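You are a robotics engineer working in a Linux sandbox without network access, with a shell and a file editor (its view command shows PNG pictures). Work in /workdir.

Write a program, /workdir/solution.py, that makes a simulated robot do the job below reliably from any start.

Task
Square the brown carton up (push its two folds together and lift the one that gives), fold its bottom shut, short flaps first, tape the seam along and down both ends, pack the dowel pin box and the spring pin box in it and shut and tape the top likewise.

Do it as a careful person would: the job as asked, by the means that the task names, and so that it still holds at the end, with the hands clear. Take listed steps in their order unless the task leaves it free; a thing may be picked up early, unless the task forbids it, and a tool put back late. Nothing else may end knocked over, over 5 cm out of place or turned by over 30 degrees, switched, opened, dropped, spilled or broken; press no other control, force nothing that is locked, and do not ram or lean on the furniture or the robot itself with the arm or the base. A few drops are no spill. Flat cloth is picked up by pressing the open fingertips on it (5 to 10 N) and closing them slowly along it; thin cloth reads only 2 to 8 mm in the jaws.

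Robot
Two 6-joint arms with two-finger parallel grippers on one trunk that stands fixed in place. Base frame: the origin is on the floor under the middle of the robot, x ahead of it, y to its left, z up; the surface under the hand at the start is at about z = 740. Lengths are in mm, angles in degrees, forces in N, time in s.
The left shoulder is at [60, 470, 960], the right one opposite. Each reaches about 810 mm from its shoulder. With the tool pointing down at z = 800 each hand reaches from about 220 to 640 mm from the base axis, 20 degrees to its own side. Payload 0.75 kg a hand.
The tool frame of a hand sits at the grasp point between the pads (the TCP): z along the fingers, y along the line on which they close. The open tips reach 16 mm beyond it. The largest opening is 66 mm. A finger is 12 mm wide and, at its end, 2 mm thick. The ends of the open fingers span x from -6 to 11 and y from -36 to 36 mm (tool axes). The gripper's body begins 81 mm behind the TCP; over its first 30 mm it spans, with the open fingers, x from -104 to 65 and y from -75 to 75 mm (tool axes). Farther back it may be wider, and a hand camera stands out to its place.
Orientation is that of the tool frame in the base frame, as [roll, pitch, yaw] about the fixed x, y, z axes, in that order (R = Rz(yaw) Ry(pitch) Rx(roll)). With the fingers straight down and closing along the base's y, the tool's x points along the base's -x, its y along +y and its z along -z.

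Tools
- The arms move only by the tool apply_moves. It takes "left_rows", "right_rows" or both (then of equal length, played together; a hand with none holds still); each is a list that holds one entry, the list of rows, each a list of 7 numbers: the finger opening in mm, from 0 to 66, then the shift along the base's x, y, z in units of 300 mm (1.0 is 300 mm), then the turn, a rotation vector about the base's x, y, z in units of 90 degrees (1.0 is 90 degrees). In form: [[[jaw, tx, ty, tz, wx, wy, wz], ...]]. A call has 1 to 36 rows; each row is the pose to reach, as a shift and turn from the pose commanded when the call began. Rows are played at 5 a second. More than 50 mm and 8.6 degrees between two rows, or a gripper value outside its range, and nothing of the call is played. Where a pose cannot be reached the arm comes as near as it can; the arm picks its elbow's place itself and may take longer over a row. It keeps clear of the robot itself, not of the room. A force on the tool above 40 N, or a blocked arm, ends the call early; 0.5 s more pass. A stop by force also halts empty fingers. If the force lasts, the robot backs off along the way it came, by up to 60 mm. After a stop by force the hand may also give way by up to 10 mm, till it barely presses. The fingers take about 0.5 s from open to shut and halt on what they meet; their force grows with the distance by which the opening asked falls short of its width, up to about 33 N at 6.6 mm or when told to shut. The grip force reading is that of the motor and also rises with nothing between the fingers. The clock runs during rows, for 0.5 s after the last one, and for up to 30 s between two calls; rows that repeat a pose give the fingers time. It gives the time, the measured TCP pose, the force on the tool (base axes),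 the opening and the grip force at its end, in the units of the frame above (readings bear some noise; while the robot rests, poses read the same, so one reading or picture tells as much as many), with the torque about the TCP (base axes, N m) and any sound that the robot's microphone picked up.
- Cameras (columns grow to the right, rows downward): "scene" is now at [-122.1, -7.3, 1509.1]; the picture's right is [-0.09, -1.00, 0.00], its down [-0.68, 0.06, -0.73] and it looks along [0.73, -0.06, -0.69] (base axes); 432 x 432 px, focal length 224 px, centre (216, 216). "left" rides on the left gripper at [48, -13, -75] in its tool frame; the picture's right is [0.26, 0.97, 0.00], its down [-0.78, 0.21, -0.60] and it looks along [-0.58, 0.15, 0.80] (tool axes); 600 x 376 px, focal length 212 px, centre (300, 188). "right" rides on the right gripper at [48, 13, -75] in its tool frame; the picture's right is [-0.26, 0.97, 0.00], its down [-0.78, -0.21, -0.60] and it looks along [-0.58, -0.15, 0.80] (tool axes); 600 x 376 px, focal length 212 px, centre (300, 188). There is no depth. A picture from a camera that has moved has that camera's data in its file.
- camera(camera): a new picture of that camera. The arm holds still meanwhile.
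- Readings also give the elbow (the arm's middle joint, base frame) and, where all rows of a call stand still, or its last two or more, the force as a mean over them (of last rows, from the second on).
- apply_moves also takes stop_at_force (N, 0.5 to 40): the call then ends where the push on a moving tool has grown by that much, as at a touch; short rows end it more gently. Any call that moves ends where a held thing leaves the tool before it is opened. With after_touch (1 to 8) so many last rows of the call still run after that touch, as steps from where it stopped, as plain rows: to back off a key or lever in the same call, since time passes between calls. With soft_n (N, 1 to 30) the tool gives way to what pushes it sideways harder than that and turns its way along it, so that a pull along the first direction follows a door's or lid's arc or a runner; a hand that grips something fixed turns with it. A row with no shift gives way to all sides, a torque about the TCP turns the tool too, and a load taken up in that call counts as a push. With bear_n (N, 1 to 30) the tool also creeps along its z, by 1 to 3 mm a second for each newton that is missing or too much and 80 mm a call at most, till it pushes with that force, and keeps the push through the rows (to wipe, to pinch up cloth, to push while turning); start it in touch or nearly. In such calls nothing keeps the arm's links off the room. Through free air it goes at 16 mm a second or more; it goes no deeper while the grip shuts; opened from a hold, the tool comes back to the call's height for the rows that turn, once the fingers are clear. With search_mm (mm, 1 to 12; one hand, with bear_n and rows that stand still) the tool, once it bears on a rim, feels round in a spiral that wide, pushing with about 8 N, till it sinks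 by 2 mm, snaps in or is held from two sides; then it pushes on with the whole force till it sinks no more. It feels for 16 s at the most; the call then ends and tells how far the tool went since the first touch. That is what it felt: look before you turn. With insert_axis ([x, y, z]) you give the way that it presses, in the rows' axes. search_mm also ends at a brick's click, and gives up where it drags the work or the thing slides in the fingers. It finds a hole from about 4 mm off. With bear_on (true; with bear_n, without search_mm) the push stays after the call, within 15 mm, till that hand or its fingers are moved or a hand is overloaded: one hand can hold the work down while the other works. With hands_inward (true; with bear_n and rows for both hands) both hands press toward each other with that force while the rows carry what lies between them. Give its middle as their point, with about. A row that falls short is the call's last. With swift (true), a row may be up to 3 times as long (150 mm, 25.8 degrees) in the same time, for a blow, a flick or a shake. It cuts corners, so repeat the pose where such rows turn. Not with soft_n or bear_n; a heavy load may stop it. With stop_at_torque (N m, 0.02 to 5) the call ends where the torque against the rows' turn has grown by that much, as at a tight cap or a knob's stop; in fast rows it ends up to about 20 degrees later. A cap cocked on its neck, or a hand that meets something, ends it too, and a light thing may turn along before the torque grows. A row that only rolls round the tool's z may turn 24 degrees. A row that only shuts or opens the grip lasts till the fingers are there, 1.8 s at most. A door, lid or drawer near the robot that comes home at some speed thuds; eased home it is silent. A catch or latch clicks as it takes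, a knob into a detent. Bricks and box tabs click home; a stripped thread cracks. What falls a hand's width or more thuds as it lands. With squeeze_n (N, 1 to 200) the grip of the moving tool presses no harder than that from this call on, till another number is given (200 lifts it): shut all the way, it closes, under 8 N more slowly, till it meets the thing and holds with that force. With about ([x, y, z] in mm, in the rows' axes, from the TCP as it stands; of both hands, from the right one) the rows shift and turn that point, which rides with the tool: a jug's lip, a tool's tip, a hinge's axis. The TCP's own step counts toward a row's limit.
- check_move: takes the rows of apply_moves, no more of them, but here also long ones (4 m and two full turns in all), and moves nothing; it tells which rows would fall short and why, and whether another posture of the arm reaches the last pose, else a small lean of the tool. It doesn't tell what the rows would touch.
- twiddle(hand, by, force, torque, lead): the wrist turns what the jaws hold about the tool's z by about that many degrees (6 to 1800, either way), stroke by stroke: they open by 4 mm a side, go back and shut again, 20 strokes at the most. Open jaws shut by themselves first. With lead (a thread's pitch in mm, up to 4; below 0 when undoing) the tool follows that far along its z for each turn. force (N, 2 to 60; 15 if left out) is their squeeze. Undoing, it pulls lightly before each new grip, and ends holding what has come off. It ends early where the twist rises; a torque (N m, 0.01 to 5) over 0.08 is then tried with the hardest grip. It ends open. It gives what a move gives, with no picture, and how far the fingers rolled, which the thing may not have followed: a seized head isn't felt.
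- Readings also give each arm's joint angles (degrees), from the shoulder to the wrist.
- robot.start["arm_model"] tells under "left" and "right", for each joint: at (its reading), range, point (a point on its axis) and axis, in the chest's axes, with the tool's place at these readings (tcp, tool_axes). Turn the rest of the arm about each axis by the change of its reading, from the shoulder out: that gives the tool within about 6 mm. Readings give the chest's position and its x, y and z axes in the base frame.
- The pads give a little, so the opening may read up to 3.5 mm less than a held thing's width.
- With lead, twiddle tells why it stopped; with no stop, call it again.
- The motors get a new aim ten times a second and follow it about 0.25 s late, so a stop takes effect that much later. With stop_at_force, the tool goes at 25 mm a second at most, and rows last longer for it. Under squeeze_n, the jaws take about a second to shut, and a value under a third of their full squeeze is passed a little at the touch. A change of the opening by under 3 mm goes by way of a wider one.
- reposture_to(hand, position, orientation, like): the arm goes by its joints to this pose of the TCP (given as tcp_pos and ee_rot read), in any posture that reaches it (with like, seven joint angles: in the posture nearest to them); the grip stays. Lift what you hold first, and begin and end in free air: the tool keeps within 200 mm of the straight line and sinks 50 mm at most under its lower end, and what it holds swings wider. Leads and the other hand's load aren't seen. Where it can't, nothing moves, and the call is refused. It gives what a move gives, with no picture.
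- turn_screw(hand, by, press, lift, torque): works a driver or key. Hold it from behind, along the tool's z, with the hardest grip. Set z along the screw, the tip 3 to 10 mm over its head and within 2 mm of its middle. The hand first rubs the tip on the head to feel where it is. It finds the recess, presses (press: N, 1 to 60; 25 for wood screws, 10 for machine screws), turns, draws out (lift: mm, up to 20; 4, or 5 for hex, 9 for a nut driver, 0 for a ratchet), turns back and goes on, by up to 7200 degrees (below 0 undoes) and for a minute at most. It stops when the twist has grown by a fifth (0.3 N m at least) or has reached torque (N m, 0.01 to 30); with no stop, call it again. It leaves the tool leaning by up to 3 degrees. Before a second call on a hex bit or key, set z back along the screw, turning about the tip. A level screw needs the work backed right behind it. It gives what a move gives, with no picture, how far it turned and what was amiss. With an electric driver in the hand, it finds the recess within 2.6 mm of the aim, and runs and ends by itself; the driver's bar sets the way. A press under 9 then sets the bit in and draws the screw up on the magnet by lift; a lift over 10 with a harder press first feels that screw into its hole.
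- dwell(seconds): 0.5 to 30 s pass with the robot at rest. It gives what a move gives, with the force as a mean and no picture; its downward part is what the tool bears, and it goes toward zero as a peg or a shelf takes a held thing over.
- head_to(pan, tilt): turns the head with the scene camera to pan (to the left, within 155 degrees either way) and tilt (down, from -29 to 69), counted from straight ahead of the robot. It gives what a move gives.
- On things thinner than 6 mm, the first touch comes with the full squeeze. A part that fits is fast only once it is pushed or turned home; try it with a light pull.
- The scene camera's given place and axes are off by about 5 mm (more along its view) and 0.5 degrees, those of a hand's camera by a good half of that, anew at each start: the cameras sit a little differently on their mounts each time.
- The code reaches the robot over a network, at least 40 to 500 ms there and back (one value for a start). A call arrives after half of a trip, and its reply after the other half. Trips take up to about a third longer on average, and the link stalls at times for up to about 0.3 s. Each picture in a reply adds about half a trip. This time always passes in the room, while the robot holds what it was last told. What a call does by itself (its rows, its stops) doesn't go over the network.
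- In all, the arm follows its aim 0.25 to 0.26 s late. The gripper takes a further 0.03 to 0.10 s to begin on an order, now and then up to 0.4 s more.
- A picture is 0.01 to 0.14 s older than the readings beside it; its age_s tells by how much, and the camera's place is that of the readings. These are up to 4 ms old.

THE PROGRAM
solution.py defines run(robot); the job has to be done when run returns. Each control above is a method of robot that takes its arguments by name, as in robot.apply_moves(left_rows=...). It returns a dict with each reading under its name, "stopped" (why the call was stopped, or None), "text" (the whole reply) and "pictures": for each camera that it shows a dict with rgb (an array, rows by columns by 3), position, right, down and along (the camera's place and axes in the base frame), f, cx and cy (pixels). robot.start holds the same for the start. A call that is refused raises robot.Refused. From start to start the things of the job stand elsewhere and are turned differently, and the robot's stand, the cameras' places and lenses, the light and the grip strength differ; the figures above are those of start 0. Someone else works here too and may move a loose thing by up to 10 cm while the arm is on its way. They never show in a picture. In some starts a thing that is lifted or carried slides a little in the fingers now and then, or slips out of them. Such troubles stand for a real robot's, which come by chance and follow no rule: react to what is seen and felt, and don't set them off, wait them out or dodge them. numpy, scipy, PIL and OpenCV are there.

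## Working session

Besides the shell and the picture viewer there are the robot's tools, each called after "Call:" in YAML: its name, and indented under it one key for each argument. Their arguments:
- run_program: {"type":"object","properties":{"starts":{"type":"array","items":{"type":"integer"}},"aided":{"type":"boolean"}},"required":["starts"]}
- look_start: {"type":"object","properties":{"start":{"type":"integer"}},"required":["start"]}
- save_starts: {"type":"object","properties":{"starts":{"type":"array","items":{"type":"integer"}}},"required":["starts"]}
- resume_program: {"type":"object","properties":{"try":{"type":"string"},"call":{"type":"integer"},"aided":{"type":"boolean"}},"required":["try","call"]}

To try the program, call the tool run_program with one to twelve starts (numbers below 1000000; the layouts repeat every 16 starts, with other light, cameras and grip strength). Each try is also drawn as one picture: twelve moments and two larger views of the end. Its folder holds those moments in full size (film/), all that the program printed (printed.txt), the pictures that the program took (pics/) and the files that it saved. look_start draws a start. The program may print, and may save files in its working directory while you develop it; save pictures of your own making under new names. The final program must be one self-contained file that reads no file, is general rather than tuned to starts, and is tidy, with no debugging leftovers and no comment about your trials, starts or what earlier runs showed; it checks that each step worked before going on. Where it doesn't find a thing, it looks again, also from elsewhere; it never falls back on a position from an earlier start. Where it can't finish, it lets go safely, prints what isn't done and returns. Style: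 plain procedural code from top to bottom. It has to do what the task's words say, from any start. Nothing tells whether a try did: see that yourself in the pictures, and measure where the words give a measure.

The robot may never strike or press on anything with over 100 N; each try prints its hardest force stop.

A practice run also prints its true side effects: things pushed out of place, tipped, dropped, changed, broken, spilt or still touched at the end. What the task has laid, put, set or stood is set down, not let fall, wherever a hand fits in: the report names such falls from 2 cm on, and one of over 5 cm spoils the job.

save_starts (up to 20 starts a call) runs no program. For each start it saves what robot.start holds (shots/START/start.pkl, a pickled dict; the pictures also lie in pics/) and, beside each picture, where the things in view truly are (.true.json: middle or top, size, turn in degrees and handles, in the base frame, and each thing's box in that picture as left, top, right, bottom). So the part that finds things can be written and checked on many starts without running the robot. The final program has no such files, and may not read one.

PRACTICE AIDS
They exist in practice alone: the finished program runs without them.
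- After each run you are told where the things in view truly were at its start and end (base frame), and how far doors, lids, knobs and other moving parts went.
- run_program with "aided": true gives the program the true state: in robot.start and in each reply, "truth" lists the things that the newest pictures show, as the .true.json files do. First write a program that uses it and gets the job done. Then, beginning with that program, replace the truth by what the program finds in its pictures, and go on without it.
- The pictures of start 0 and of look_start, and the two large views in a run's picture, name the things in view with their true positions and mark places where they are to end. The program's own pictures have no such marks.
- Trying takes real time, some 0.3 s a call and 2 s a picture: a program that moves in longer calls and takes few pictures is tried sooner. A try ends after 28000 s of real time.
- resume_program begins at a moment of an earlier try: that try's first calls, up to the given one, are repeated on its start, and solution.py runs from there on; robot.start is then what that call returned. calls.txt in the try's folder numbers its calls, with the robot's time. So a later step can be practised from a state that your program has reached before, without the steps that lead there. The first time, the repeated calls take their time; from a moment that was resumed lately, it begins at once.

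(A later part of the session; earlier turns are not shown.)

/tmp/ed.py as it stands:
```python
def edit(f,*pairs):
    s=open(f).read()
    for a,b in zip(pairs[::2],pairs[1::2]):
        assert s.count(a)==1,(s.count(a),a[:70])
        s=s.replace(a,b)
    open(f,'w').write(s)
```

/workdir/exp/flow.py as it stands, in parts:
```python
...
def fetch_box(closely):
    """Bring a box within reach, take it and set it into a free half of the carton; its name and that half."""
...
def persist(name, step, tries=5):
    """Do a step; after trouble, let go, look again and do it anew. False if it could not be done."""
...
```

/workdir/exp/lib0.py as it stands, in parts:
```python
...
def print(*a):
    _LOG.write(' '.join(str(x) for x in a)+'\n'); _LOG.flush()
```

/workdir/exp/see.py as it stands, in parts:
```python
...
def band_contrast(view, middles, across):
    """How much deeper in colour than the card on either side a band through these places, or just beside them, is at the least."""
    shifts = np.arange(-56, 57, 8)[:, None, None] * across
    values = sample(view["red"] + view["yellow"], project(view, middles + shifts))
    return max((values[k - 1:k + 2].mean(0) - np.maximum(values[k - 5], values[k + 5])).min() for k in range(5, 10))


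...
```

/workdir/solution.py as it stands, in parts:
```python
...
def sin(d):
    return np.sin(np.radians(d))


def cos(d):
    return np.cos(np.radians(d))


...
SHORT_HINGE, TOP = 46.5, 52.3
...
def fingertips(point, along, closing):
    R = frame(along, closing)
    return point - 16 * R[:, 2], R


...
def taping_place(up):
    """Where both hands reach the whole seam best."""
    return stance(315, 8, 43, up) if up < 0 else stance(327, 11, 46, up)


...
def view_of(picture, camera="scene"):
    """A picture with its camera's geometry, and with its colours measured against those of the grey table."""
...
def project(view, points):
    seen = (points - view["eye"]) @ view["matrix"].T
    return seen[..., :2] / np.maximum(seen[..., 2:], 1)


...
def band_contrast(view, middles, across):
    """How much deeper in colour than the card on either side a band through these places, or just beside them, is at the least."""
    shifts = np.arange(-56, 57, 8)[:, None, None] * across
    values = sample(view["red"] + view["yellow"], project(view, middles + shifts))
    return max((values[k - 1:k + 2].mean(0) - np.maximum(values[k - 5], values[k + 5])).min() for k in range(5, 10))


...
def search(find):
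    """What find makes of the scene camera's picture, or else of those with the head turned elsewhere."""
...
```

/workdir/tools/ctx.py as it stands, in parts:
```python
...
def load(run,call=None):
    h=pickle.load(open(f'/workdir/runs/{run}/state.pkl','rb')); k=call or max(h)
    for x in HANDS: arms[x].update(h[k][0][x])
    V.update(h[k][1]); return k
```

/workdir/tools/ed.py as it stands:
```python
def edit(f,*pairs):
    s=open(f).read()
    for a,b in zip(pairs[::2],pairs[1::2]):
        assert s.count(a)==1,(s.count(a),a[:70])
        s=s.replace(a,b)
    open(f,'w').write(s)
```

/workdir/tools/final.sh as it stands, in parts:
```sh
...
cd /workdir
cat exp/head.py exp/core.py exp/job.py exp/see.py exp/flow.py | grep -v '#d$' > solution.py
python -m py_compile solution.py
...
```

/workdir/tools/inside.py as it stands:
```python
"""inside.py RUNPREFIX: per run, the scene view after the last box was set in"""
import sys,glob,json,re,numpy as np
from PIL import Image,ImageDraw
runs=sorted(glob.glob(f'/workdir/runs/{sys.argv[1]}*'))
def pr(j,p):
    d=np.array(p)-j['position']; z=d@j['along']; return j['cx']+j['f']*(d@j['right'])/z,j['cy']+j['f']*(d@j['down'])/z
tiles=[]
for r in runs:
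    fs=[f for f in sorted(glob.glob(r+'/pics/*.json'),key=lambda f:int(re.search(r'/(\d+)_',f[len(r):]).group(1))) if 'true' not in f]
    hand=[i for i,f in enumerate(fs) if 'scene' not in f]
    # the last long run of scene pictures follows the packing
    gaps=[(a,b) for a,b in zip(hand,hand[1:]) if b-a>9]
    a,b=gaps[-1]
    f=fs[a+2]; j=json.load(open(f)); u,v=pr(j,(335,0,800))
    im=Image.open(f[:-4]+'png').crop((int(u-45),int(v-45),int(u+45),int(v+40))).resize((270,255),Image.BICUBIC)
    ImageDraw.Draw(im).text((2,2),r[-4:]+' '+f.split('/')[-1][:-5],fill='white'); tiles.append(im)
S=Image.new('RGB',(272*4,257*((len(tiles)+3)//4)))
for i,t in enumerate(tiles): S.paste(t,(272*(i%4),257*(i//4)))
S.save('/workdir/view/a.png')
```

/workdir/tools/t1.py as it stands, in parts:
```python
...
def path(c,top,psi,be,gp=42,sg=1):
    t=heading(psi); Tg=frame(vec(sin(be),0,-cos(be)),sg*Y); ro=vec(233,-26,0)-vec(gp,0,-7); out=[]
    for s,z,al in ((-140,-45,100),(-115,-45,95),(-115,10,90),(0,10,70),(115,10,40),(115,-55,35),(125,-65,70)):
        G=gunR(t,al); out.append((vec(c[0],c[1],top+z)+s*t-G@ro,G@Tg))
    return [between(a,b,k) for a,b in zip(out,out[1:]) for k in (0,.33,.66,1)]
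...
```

View /workdir/view/a.png

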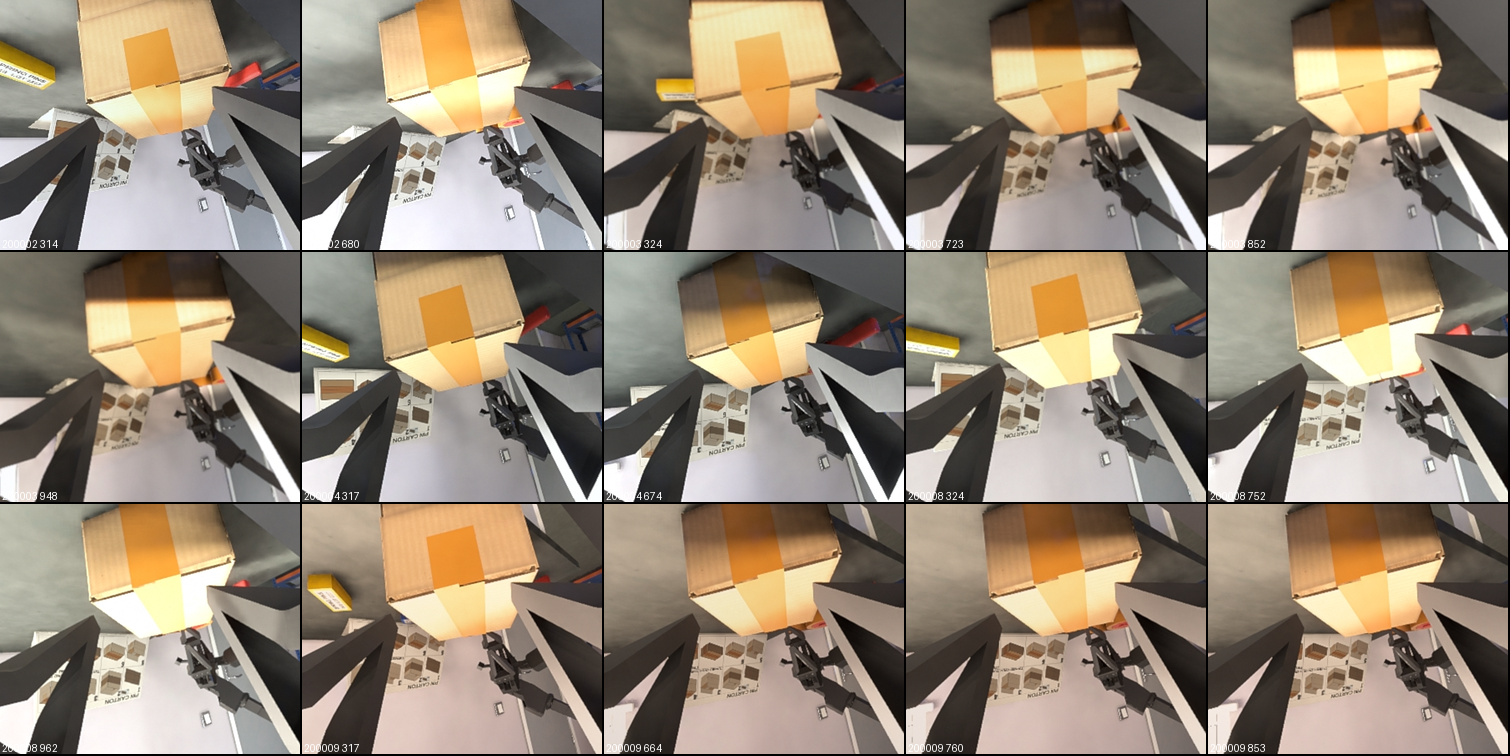

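```bash
cd /workdir; sed -n 1205,1232p solution.py; sed -n 1775,1802p solution.py; sed -n 1966,1992p solution.py; sed -n 2049,2094p solution.py; cat runs/117_start200008/printed.txt runs/117_start200009/printed.txt; ls tools; ls runs/117_start200003
```

```text
def view_of(picture, camera="scene"):
    """A picture with its camera's geometry, and with its colours measured against those of the grey table."""
    eye, axes = vec(*picture["position"]), np.array([picture[k] for k in ("right", "down", "along")], float).T
    centre = vec(picture["cx"], picture["cy"]) - 0.5
    if camera == "scene":
        centre += state["picture shift"]
    else:
        (p, R), (p_read, R_read) = felt(camera), pose_of(camera)
        eye, axes = p + R @ R_read.T @ (eye - p_read), R @ R_read.T @ axes
    lens = np.array([[picture["f"], 0, centre[0]], [0, picture["f"], centre[1]], [0, 0, 1]])
    view = {"eye": eye, "matrix": lens @ np.linalg.inv(axes), "f": picture["f"], "rgb": picture["rgb"].astype(np.float32),
            "close": camera != "scene"}
    smooth = cv2.GaussianBlur(view["rgb"], (0, 0), 0.5) + 6
    spots = project(view, TABLE_SPOTS[in_picture(view, TABLE_SPOTS)])
    colours = np.log(np.r_[np.column_stack([sample(smooth[..., k], spots) for k in range(3)]), [smooth.mean((0, 1))]] + 1e-3)
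    tints = np.hypot(*np.diff(colours).T)
    greys = colours[tints <= max(0.25, tints.min())]
    view["tint"] = smooth / np.exp(np.median(greys - greys[:, 1:2], 0) + np.median(greys[:, 1])).astype(np.float32)
    view["red"], view["yellow"] = -np.diff(np.log(view["tint"])).transpose(2, 0, 1)
    view["light"] = np.log(view["rgb"].mean(2) + 10)
    return view


def look(camera="scene"):
    return view_of(call("camera", camera=camera)["pictures"][camera], camera)


def project(view, points):
def flaps_shut():
    see_carton(folds=SHUT)
    return known["seen_folds"][1::2].max() > 79


def seam_taped():
    """Whether tape shows along the seam, where glare does not hide it, and down both ends."""
    pose = known["pose"]
    t = pose[1][:, 0]
    left, top = np.cross(Z, t), pose[0] + TOP * Z
    stations = np.arange(-90, 91, 15)
    seam = top + stations[:, None] * t
    deeper, brighter = tape_contrast(known["view"], seam, left)
    bare = (deeper < 0.12) & (sample(known["view"]["rgb"][..., 1], project(known["view"], seam)) < 200)
    gaps = bare[stations > 10].any() or (bare & (brighter < 0.03)).sum() > 3
    outlooks = {"left": fingertips(top + 138 * t + 24 * left, -0.8 * t - 0.25 * left - 0.55 * Z, Z - 0.7 * t),
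                "right": fingertips(top - 160 * t + 45 * Z, cos(48) * t - sin(48) * Z, left)}
    jaws(66, 66, wait=0)
    come_over(outlooks)
    move(**outlooks)
    near = band_contrast(look("right"), top - 104 * t - np.arange(14, 39, 4)[:, None] * Z, left)
    far = band_contrast(look("left"), top + 104 * t - np.arange(24, 45, 4)[:, None] * Z, left)
    park()
    return not gaps and min(near, far) > 0.25


# ---------------------------------------------------------------- the steps of the job

def lay_strip():
    tape_seam(known["pose"])
    known.update({"strips": known["strips"] + 1, "new strip": True})


def tape(attempt):
    """Tape the seam, unless the last try left a strip that has not been looked at, and see that the strip holds."""
    if not attempt:
        known.update({"strips": 0, "new strip": False})
    if "gun" not in places:
        see_gun()
    if not known["new strip"]:
        bring(taping_place(known["up"]), (11, 4) if attempt else (17, 6))
        gun = see_gun()
        hold_flaps(known["pose"])
        use_gun(gun, gun_rest(), lay_strip)
    if not flaps_shut():
        known.update({"folds": AJAR, "strips": 0, "new strip": False})
        raise Trouble("the tape does not hold the flaps")
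    known["bottom shut"] = True
    if (state["strip torn"] and known["strips"] == 1) or not seam_taped():
        known["new strip"] = False
        if known["strips"] < 3:
            raise Trouble("the tape is not all there")
        known["doubts"].append("a seam is held by tape, but tape was not seen all along it")


def put_gun_home(attempt):
    gun, home = see_gun(), places["gun's home"]
    if (apart(gun, home) > (30, 26)).any():
        if gun_rest() is GUN_ASIDE:
            bring(stance(345, -95, 88, 1), (30, 12))
        use_gun(gun, home)
    if not flaps_shut():
        known["doubts"].append("the top does not look shut at the end")


STEPS = (("getting ready", get_ready), ("clearing the work place", clear_gun_away), ("squaring the carton up", square_carton),
         ("standing it bottom up", stand_on_top), ("folding the bottom's short flaps", shut_short_flaps),
         ("folding the bottom's long flaps", shut_long_flaps), ("taping the bottom", tape), ("laying the carton down", lay_on_side),
         ("standing it upright", stand_on_bottom), ("spreading the short flaps", open_short_flaps),
         ("spreading the long flaps", open_long_flaps), ("packing the first box", pack_box), ("packing the second box", pack_box),
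         ("folding the top's short flaps", shut_short_flaps), ("folding the top's long flaps", shut_long_flaps),
         ("taping the top", tape), ("putting the tape gun back", put_gun_home))


def persist(name, step, tries=5):
    """Do a step; after trouble, let go, look again and do it anew. False if it could not be done."""
    for attempt in range(tries):
        try:
            if attempt or "view" not in known:
                let_go()
                see_carton()
            step(attempt)
            return True
        except (Trouble, state["robot"].Refused) as trouble:
            print(f"Trouble while {name}: {trouble}")
    return False


def run(robot):
    state.update(robot=robot, reading=robot.start)
    for hand in HANDS:
        adopt(hand)
        arms[hand]["jaw"] = 66
    call("head_to", **OUTLOOKS[0])
    for k, (name, step) in enumerate(STEPS):
        if not persist(name, step):
            print("Not done: " + ", ".join(name for name, _ in STEPS[k:]))
            with suppress(Trouble, robot.Refused):
                let_go()
            return
    print("Not sure: " + "; ".join(known["doubts"]) if known["doubts"] else "The carton is packed, shut and taped.")
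Trouble while taping the top: stopped in row 18 (left hand): the held thing left the tool; the commanded pose is now the measured one
Trouble while taping the top: the tape is not all there
Trouble while taping the top: stopped in row 11 (left hand): the held thing left the tool; the commanded pose is now the measured one
Trouble while taping the top: stopped in row 12 (left hand): the held thing left the tool; the commanded pose is now the measured one
The carton is packed, shut and taped.
Trouble while taping the top: the tape is not all there
Trouble while taping the top: the tape is not all there
Not sure: a seam is held by tape, but tape was not seen all along it
a1.py
a2.py
a3.py
b.sh
cl.py
clampdump.py
ctx.py
dry.py
ed.py
ends.py
far.py
final.sh
first.py
force.py
g.py
handshape.py
inside.py
lag.py
lag2.py
lag3.py
lag4.py
lag5.py
lat.py
lat.sh
lat2.py
lat3.py
layouts.py
legs.py
mont.py
moved.py
near.py
nearhand.py
off.py
p.sh
plot.py
q.sh
rd.py
rect.py
rk.py
roll.py
s.sh
s2.sh
s3.sh
sl.py
sq.py
sq2.py
stiff.py
t1.py
t2.py
t3.py
t4.py
t5.py
t6.py
t7.py
tp.py
tr.sh
ts.py
u.py
u2.py
v1.py
v10.py
v11.py
v12.py
v2.py
v3.py
v4.py
v5.py
v6.py
v7.py
v7b.py
v8.py
v9.py
vc.py
vdata.py
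vlib.py
w1.py
w10.py
w11.py
w12.py
w2.py
w3.py
w4.py
w5.py
w6.py
w7.py
w8.py
w9.py
x1.py
x2.py
x3.py
x5.py
x7.py
x8.py
zoom.py
calls.txt
film
film.png
pics
printed.txt
solution.py
```

```bash
cd /workdir; cat tools/x8.py | head -70; cat runs/117_start200003/pics/723_right.json; sed -n 715,728p runs/117_start200003/calls.txt | cut -c1-300; sed -n 10,36p solution.py; sed -n 392,404p solution.py
```

```text
exec(open('/workdir/tools/vlib.py').read())
ims=[];lab=[]
for e in recs('109_start323'):
    if e['cam']=='scene' and e['tag']=='see_carton' and e['call']>312 and len(lab)<6:
        v=enter(e)
        g,w,m=fit_carton(v,False,False,SHUT,(90,),(45,)); g2,w2,m=fit_carton(v,False,False,AJAR,(90,),(45,))
        print(e['call'],I(g),round(w),I(g2),round(w2))
        ims.append(draw(v,carton_facets(g2,False,False),4,box=(52,45))); lab.append(str(e['call']))
sheet(ims,3,lab)
{"position": [135.0, -171.0, 929.3], "right": [-0.6368, 0.7524, 0.1688], "down": [0.254, -0.0021, 0.9672], "along": [0.7281, 0.6588, -0.1898], "f": 212.1, "cx": 300.0, "cy": 188.0, "age_s": 0.045}715 1552.0 s apply_moves
716 1554.4 s apply_moves
717 1557.8 s apply_moves
718 1559.6 s apply_moves
719 1561.6 s apply_moves
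720 1563.4 s apply_moves
721 1565.4 s apply_moves
722 1567.2 s apply_moves
723 1569.8 s apply_moves
724 1570.3 s camera
725 1571.7 s camera
726 1572.8 s camera
727 1574.3 s apply_moves
728 1579.5 s reposture_to
import numpy as np
import cv2
from scipy.ndimage import map_coordinates
from scipy.optimize import least_squares
from scipy.spatial.transform import Rotation

X, Y, Z = np.eye(3)
HANDS = ("left", "right")
SIDE = {"left": 1, "right": -1}
SHOULDER = {h: np.array([60.0, 470 * SIDE[h], 960]) for h in HANDS}
LIMITS = np.array([[-172, 172], [-102, 68], [18, 175], [-172, 172], [-103, 124], [-172, 172]], float)
TOOL = np.array([[0, 0, 1], [0, 1, 0], [-1, 0, 0]], float)
SAG = np.array([0, 2.85, 1.05, 4.5, 1.3, 0])
FRICTION = np.array([0.15, 0.25, 0.36, 0.2, 0.27, 0.26])
FRICTION_LOAD = np.array([0, 1.6, 0.47, 0.6, 0, 0])
GIVE = np.array([0.26, 0.19, 0.2, 0.65, 0.54, 4])
LOAD_BEND = np.array([0, 0, 0, 17.5, 16, 0])
NO_LOAD = 0, np.zeros(3)

state = {"picture shift": np.zeros(2), "heard": ""}
arms = {h: {"load": NO_LOAD, "zero": np.zeros(6)} for h in HANDS}


class Trouble(Exception):
    """A step could not be done."""


    return vec(np.linalg.norm((a[0] - b[0])[:2]), abs(wrap(course_of(a) - course_of(b), period)))


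def fingertips(point, along, closing):
    R = frame(along, closing)
    return point - 16 * R[:, 2], R


def tip_of(hand):
    p, R = felt(hand)
    return p + 16 * R[:, 2]
```

```bash
cd /workdir; cat > tools/bandprof.py <<'E'
import sys,glob,json,re,numpy as np,importlib.util
from PIL import Image,ImageDraw
spec=importlib.util.spec_from_file_location('s','/workdir/solution.py'); S=importlib.util.module_from_spec(spec); spec.loader.exec_module(S)
globals().update({k:getattr(S,k) for k in dir(S) if not k.startswith('__')})
np.set_printoptions(precision=2,suppress=True,linewidth=200)
MOUNT={'left':([48,-13,-75],[0.26,0.97,0],[-0.78,0.21,-0.6],[-0.58,0.15,0.8]),'right':([48,13,-75],[-0.26,0.97,0],[-0.78,-0.21,-0.6],[-0.58,-0.15,0.8])}
def cases(*prefixes):
  for r in sorted(sum((glob.glob(f'/workdir/runs/{a}*') for a in prefixes),[])):
    fs=[f for f in sorted(glob.glob(r+'/pics/*.json'),key=lambda f:int(re.search(r'/(\d+)_',f[len(r):]).group(1))) if 'true' not in f]
    prev=''
    for f in fs:
        j=json.load(open(f))
        if 'left' in f and j['along'][0]<-0.6 and j['along'][2]>-0.6 and 800<j['position'][2]<1000 and j['position'][0]>380:
            up=1 if j['position'][2]>915 else -1
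            pose=taping_place(up); t=pose[1][:,0]; left=np.cross(Z,t); top=pose[0]+TOP*Z
            outlooks = {"left": fingertips(top + 138 * t + 24 * left, -0.8 * t - 0.25 * left - 0.55 * Z, Z - 0.7 * t),
                "right": fingertips(top - 160 * t + 45 * Z, cos(48) * t - sin(48) * Z, left)}
            vs={}
            for h,ff in (('right',prev),('left',f)):
                if h not in ff: continue
                p,R=outlooks[h]; m=[np.array(a,float) for a in MOUNT[h]]; jj=json.load(open(ff))
                jj.update(position=p+R@m[0],right=R@m[1],down=R@m[2],along=R@m[3],rgb=np.array(Image.open(ff[:-4]+'png').convert('RGB')))
                vs[h]=view_of(jj)
            yield r.split('start')[1]+' '+f.split('/')[-1][:3],vs,top,t,left
        prev=f
if __name__=='__main__':
  tiles=[]
  for name,vs,top,t,left in cases(*sys.argv[1:]):
    ds=np.arange(6,51,4)
    near=[band_contrast(vs['right'],(top-104*t-d*Z)[None],left) for d in ds]
    far=band_contrast(vs['left'],top + 104 * t - np.arange(24, 45, 4)[:, None] * Z,left)
    print(name,np.array(near),'far %.2f'%far)
    im=Image.fromarray(vs['right']['rgb'].astype(np.uint8)); d=ImageDraw.Draw(im)
    for u,v in project(vs['right'],np.array([top-104*t-z*Z+s*left for z in (0,14,26,38,50) for s in (-40,0,40)])): d.ellipse((u-1,v-1,u+1,v+1),fill='blue')
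    im=im.crop((170,0,450,200)); ImageDraw.Draw(im).text((2,188),name,fill='white'); tiles.append(im)
  n=5; tiles=tiles[:15]
  Sh=Image.new('RGB',(282*n,202*((len(tiles)+n-1)//n)))
  for i,t in enumerate(tiles): Sh.paste(t,(282*(i%n),202*(i//n)))
  Sh.save('/workdir/view/a.png')
E
python tools/bandprof.py 117
```

```text
200000 320 [0.82 0.86 0.82 0.84 0.85 0.86 0.84 0.84 0.85 0.86 0.86 0.86] far 0.53
200000 717 [0.6  0.35 0.85 0.84 0.83 0.82 0.82 0.8  0.77 0.76 0.75 0.72] far 0.59
200001 352 [0.84 0.83 0.84 0.84 0.82 0.82 0.84 0.84 0.83 0.83 0.83 0.84] far 0.56
200001 733 [0.46 0.68 0.87 0.85 0.83 0.79 0.79 0.74 0.69 0.69 0.7  0.63] far 0.67
200002 315 [0.84 0.84 0.83 0.82 0.82 0.81 0.8  0.78 0.74 0.74 0.72 0.73] far 0.44
200002 681 [0.01 0.69 0.65 0.59 0.57 0.57 0.57 0.59 0.64 0.67 0.71 0.69] far 0.49
200003 325 [0.55 0.59 0.59 0.59 0.55 0.53 0.52 0.49 0.45 0.45 0.45 0.43] far 0.68
200003 724 [0.05 0.23 0.3  0.32 0.33 0.34 0.23 0.17 0.66 0.82 0.83 0.78] far 0.69
200003 853 [-0.03  0.19  0.27  0.31  0.3   0.31  0.19  0.11  0.59  0.83  0.86  0.79] far 0.70
200003 949 [0.06 0.23 0.3  0.32 0.32 0.31 0.22 0.18 0.66 0.87 0.84 0.78] far 0.71
200004 318 [0.87 0.86 0.85 0.85 0.85 0.86 0.88 0.86 0.85 0.84 0.84 0.84] far 0.65
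200004 675 [0.77 0.84 0.82 0.8  0.79 0.74 0.72 0.69 0.62 0.5  0.4  0.33] far 0.69
200005 322 [0.86 0.86 0.84 0.85 0.85 0.84 0.85 0.85 0.84 0.84 0.84 0.83] far 0.58
200005 728 [0.82 0.84 0.83 0.8  0.8  0.76 0.76 0.73 0.7  0.68 0.68 0.65] far 0.68
200006 321 [0.89 0.88 0.87 0.86 0.85 0.86 0.87 0.86 0.86 0.87 0.87 0.86] far 0.55
200006 675 [0.21 0.78 0.84 0.86 0.83 0.81 0.79 0.75 0.73 0.69 0.62 0.58] far 0.52
200007 325 [0.89 0.88 0.88 0.86 0.85 0.85 0.85 0.86 0.86 0.87 0.87 0.88] far 0.60
200007 689 [0.2  0.2  0.58 0.88 0.85 0.84 0.81 0.79 0.77 0.74 0.69 0.66] far 0.62
200008 325 [0.44 0.88 0.86 0.87 0.86 0.84 0.85 0.84 0.86 0.85 0.86 0.86] far 0.68
200008 753 [0.01 0.62 0.84 0.81 0.79 0.78 0.77 0.76 0.73 0.7  0.67 0.65] far -0.02
200008 963 [0.06 0.19 0.96 0.81 0.8  0.78 0.78 0.77 0.76 0.76 0.73 0.72] far 0.51
200009 318 [0.85 0.85 0.85 0.88 0.87 0.86 0.86 0.87 0.87 0.87 0.87 0.87] far 0.59
200009 665 [ 0.28  0.3  -0.    0.75  0.86  0.86  0.83  0.81  0.79  0.8   0.77  0.69] far 0.62
200009 761 [ 0.27  0.3  -0.    0.8   0.86  0.86  0.84  0.81  0.79  0.79  0.78  0.71] far 0.63
200009 854 [0.3  0.2  0.22 0.8  0.87 0.85 0.82 0.8  0.79 0.77 0.76 0.71] far 0.62
200010 318 [0.84 0.87 0.87 0.87 0.88 0.9  0.89 0.91 0.91 0.91 0.91 0.91] far 0.61
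200010 666 [0.73 0.92 0.93 0.88 0.87 0.86 0.86 0.85 0.83 0.79 0.7  0.56] far 0.68
200011 320 [0.79 0.84 0.82 0.82 0.81 0.81 0.82 0.81 0.81 0.81 0.81 0.79] far 0.83
200011 685 [0.61 0.77 0.79 0.78 0.78 0.77 0.75 0.71 0.7  0.66 0.61 0.6 ] far 0.85
```

View /workdir/view/a.png

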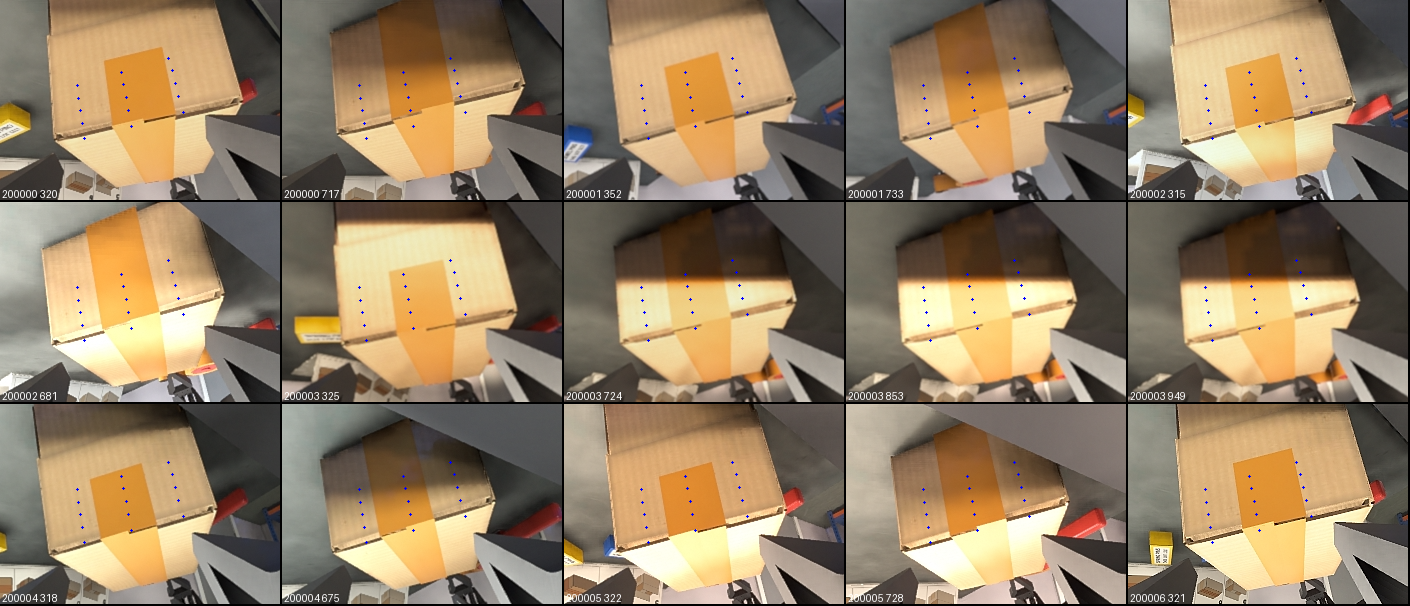

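```bash
cd /workdir; python tools/ends.py 117 6 6; cp view/a.png view/b.png; python tools/ends.py 117 0 6
cat > tools/farprof.py <<'E'
import sys; sys.path.insert(0,'/workdir/tools')
from bandprof import *
for name,vs,top,t,left in cases(*sys.argv[1:]):
    ds=np.arange(12,69,4)
    far=np.array([band_contrast(vs['left'],(top+104*t-d*Z)[None],left) for d in ds])
    if far[(ds>=20)&(ds<=48)].min()<0.4: print(name,far)
E
python tools/farprof.py 117 113 112 111 110; grep -n "HALF_HIGH =\|HALF_HIGH, .*=\|TOP.*=" solution.py | head -3
```

```text
(1900, 1212)
(1900, 1212)
200008 753 [ 0.   -0.01 -0.02 -0.02 -0.01 -0.01 -0.01 -0.01 -0.    0.01  0.41  0.71  0.71  0.71  0.7 ]
369:HALF_LONG, HALF_WIDE, HALF_HIGH, FLAP = 101.75, 71.75, 50.5, 71
370:SHORT_HINGE, TOP = 46.5, 52.3
372:FLAT_TOP, BOX_TOP = TABLE + 10, TABLE + 34
```

View /workdir/view/b.png

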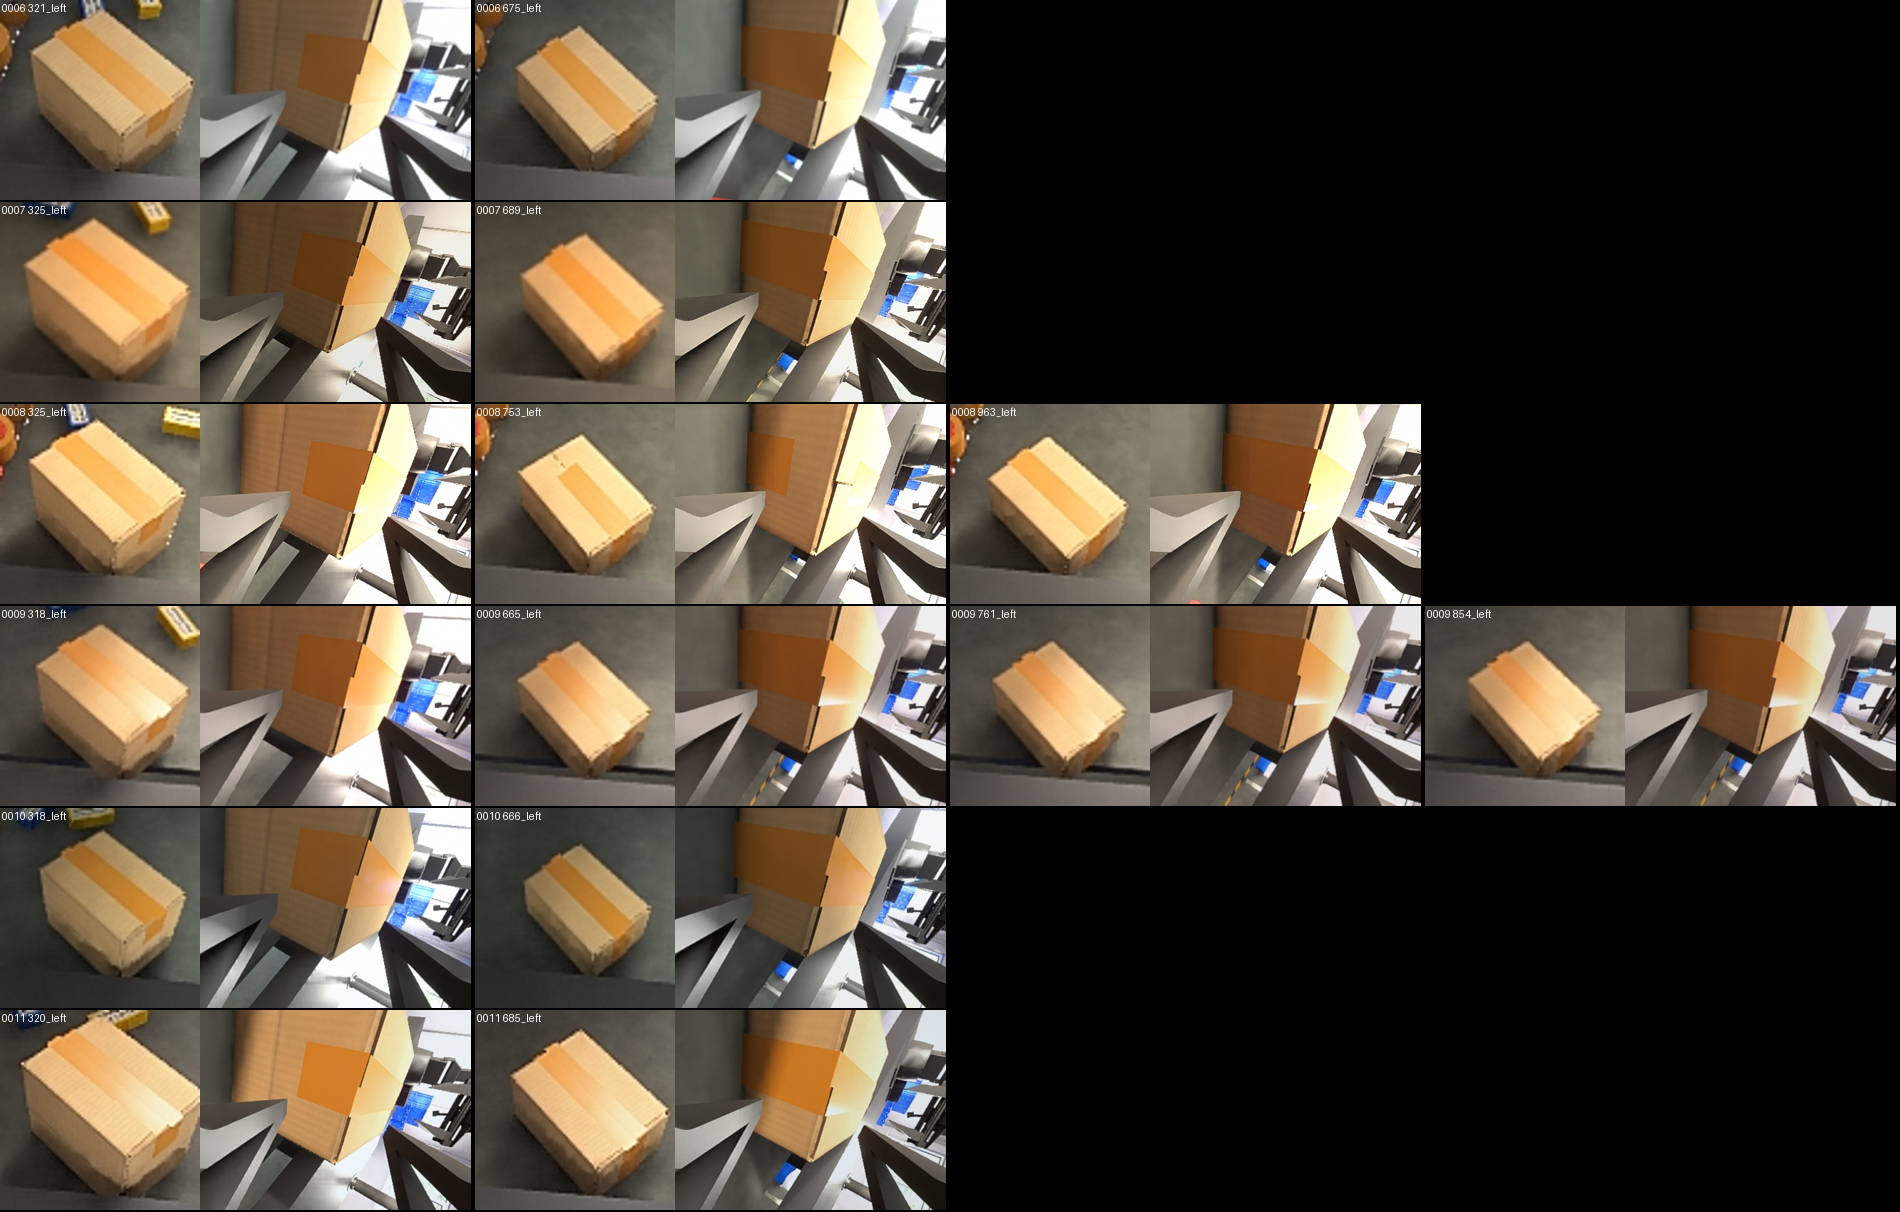

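View /workdir/view/a.png

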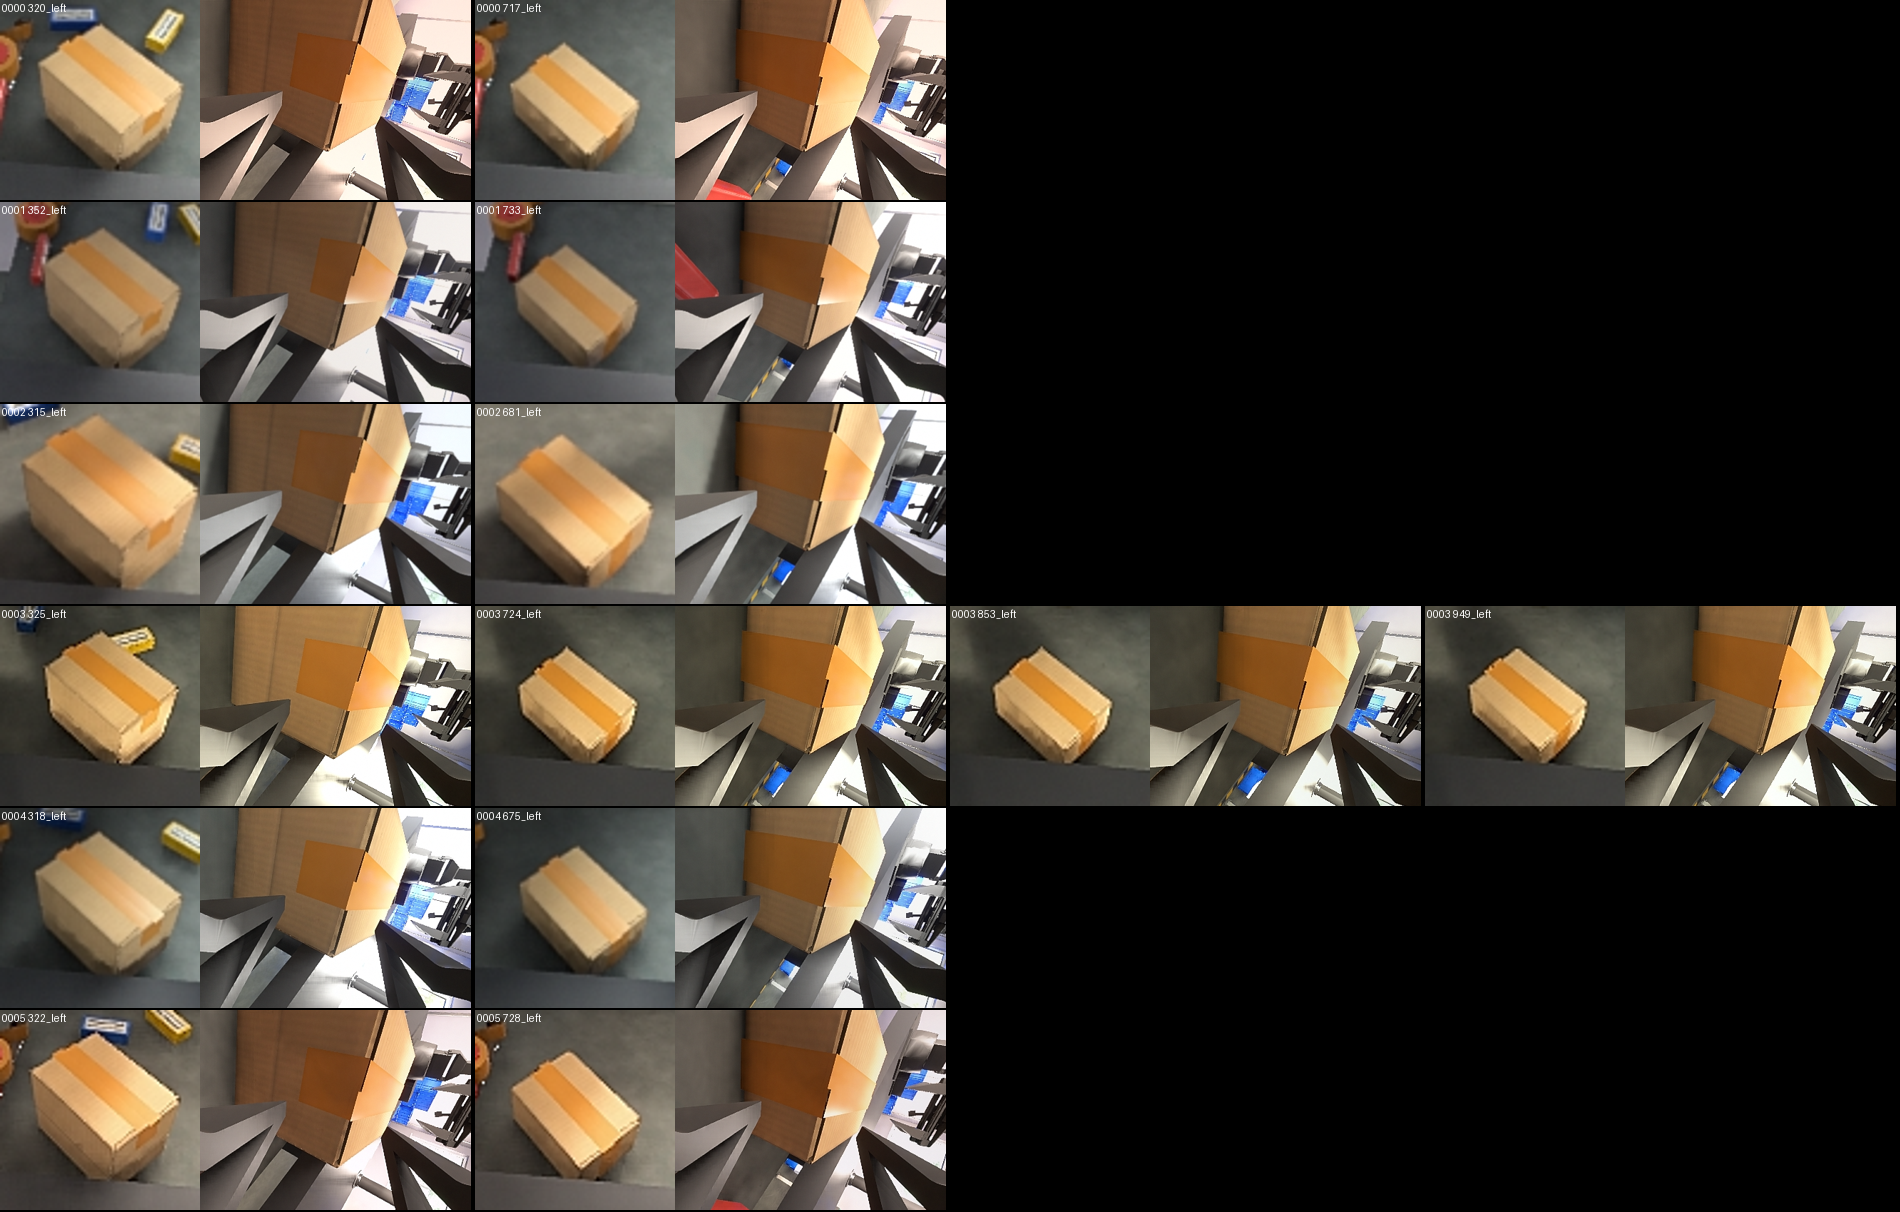

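```bash
cd /workdir; grep -n "attempt" exp/flow.py; python - <<'E'
exec(open('/workdir/tools/ed.py').read())
edit('exp/see.py','''"""How much deeper in colour than the card on either side a band through these places, or just beside them, is at the least."""''','''"""How much deeper in colour than the card on either side a band through these places, or just beside them, mostly is."""''',
'''max((values[k - 1:k + 2].mean(0) - np.maximum(values[k - 5], values[k + 5])).min() for k in range(5, 10))''',
'''max(np.median(values[k - 1:k + 2].mean(0) - np.maximum(values[k - 5], values[k + 5])) for k in range(5, 10))''')
edit('exp/flow.py','np.arange(14, 39, 4)','np.arange(18, 43, 4)','np.arange(24, 45, 4)','np.arange(24, 49, 4)','min(near, far) > 0.25','min(near, far) > 0.16')
E
tools/final.sh; diff solution.py final_117.py
cat > tools/bandtest.py <<'E'
import sys; sys.path.insert(0,'/workdir/tools')
from bandprof import *
N=[];F=[];NB=[];FB=[]
for name,vs,top,t,left in cases(*sys.argv[1:]):
    F.append((round(band_contrast(vs['left'],top+104*t-np.arange(24,49,4)[:,None]*Z,left),2),name))
    if 'right' in vs: N.append((round(band_contrast(vs['right'],top-104*t-np.arange(18,43,4)[:,None]*Z,left),2),name))
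    if int(name[-3:])<450:
        FB.append(round(band_contrast(vs['left'],top+104*t-np.arange(80,105,4)[:,None]*Z,left),2))
        if 'right' in vs: NB.append(round(band_contrast(vs['right'],top-104*t-np.arange(76,101,4)[:,None]*Z,left),2))
print('near',len(N),sorted(N)[:6]); print('far',len(F),sorted(F)[:5]); print('bare near',sorted(NB)[-5:],'bare far',sorted(FB)[-5:])
E
python tools/bandtest.py 117 113 112 111
```

```text
261:def get_ready(attempt):
273:def clear_gun_away(attempt):
278:def square_carton(attempt):
279:    known["walls"] = (4, 35, 85) if attempt else (2,)
285:        square_up(tube, wall, (3.1, 2.5, 3.9)[attempt % 3])
311:def stand_on_top(attempt):
315:def lay_on_side(attempt):
321:def stand_on_bottom(attempt):
325:def bend_flaps(motion, flaps, folds, least, most, attempt):
327:    bring(work_place(known["up"]), (22, 6) if attempt else (42, 11))
333:    if not attempt and ((seen < least) | (seen > most)).any():
337:def shut_short_flaps(attempt):
338:    bend_flaps(fold_short_flaps, [0, 2], 90, 55, 180, attempt)
341:def shut_long_flaps(attempt):
342:    bend_flaps(lambda pose: fold_long_flaps(pose, known["up"] > 0), [1, 3], 48, 22, 180, attempt)
345:def open_short_flaps(attempt):
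346:    bend_flaps(spread_short_flaps, [0, 2], -20, -90, 10, attempt)
349:def open_long_flaps(attempt):
350:    bend_flaps(spread_long_flaps, [1, 3], (-65, -20), -120, (-50, 0), attempt)
358:def tape(attempt):
360:    if not attempt:
365:        bring(taping_place(known["up"]), (11, 4) if attempt else (17, 6))
426:def pack_box(attempt):
430:        name, slot = fetch_box(attempt in (1, 2, 4))
438:def put_gun_home(attempt):
459:    for attempt in range(tries):
461:            if attempt or "view" not in known:
464:            step(attempt)
unused []
undefined []
2094 lines; longest 143
1617c1617
<     """How much deeper in colour than the card on either side a band through these places, or just beside them, mostly is."""
---
>     """How much deeper in colour than the card on either side a band through these places, or just beside them, is at the least."""
1620c1620
<     return max(np.median(values[k - 1:k + 2].mean(0) - np.maximum(values[k - 5], values[k + 5])) for k in range(5, 10))
---
>     return max((values[k - 1:k + 2].mean(0) - np.maximum(values[k - 5], values[k + 5])).min() for k in range(5, 10))
1795,1796c1795,1796
<     near = band_contrast(look("right"), top - 104 * t - np.arange(18, 43, 4)[:, None] * Z, left)
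<     far = band_contrast(look("left"), top + 104 * t - np.arange(24, 49, 4)[:, None] * Z, left)
---
>     near = band_contrast(look("right"), top - 104 * t - np.arange(14, 39, 4)[:, None] * Z, left)
>     far = band_contrast(look("left"), top + 104 * t - np.arange(24, 45, 4)[:, None] * Z, left)
1798c1798
<     return not gaps and min(near, far) > 0.16
---
>     return not gaps and min(near, far) > 0.25
near 29 [(np.float32(0.27), '200003 853'), (np.float32(0.3), '200003 949'), (np.float32(0.31), '200003 724'), (np.float32(0.52), '200003 325'), (np.float32(0.59), '200002 681'), (np.float32(0.72), '200004 675')]
far 102 [(np.float32(-0.02), '200008 753'), (np.float32(0.46), '200002 315'), (np.float32(0.51), '200002 681'), (np.float32(0.52), '200008 963'), (np.float32(0.54), '1010 312')]
bare near [np.float32(-0.0), np.float32(-0.0), np.float32(0.0), np.float32(-0.0), np.float32(0.02)] bare far [np.float32(0.03), np.float32(0.03), np.float32(0.04), np.float32(0.09), np.float32(0.12)]
```

```bash
cd /workdir; python tools/inside.py 117
```

```text
(no output)
```

View /workdir/view/a.png

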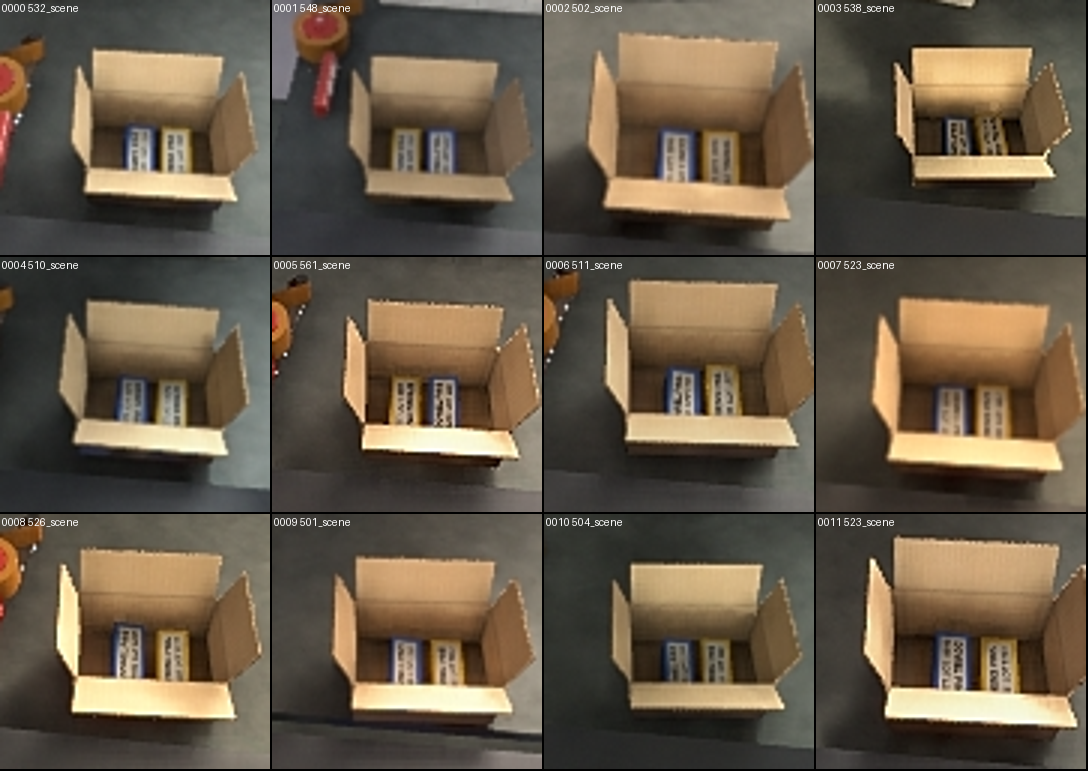

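```bash
cd /workdir; python - <<'E'
exec(open('/workdir/tools/ed.py').read())
edit('exp/flow.py','min(near, far) > 0.16','near > 0.15 and far > 0.25','def persist(name, step, tries=5)','def persist(name, step, tries=7)','fetch_box(attempt in (1, 2, 4))','fetch_box(attempt % 3 > 0)')
E
tools/final.sh; diff solution.py final_117.py | grep '^<'; cp solution.py final_118.py; python -c "import ast;ast.parse(open('/workdir/solution.py').read())"; grep -n "open(\|pickle\|truth\|imwrite\|np.save" solution.py; grep -n "#" solution.py | head -30
```

```text
unused []
undefined []
2094 lines; longest 143
<     """How much deeper in colour than the card on either side a band through these places, or just beside them, mostly is."""
<     return max(np.median(values[k - 1:k + 2].mean(0) - np.maximum(values[k - 5], values[k + 5])) for k in range(5, 10))
<     near = band_contrast(look("right"), top - 104 * t - np.arange(18, 43, 4)[:, None] * Z, left)
<     far = band_contrast(look("left"), top + 104 * t - np.arange(24, 49, 4)[:, None] * Z, left)
<     return not gaps and near > 0.15 and far > 0.25
<         name, slot = fetch_box(attempt % 3 > 0)
< def persist(name, step, tries=7):
99:# ---------------------------------------------------------------- arms
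365:# ---------------------------------------------------------------- hands
461:# ---------------------------------------------------------------- matching the arms and the scene camera
514:# ---------------------------------------------------------------- squaring up
606:# ---------------------------------------------------------------- turning the carton
723:# ---------------------------------------------------------------- flaps
830:# ---------------------------------------------------------------- tape
1054:# ---------------------------------------------------------------- packing
1199:# ---------------------------------------------------------------- pictures
1313:# ---------------------------------------------------------------- finding the carton
1415:# ---------------------------------------------------------------- finding the fingers
1449:# ---------------------------------------------------------------- finding the tape gun and the boxes
1626:# ---------------------------------------------------------------- keeping track of things
1801:# ---------------------------------------------------------------- the steps of the job
```

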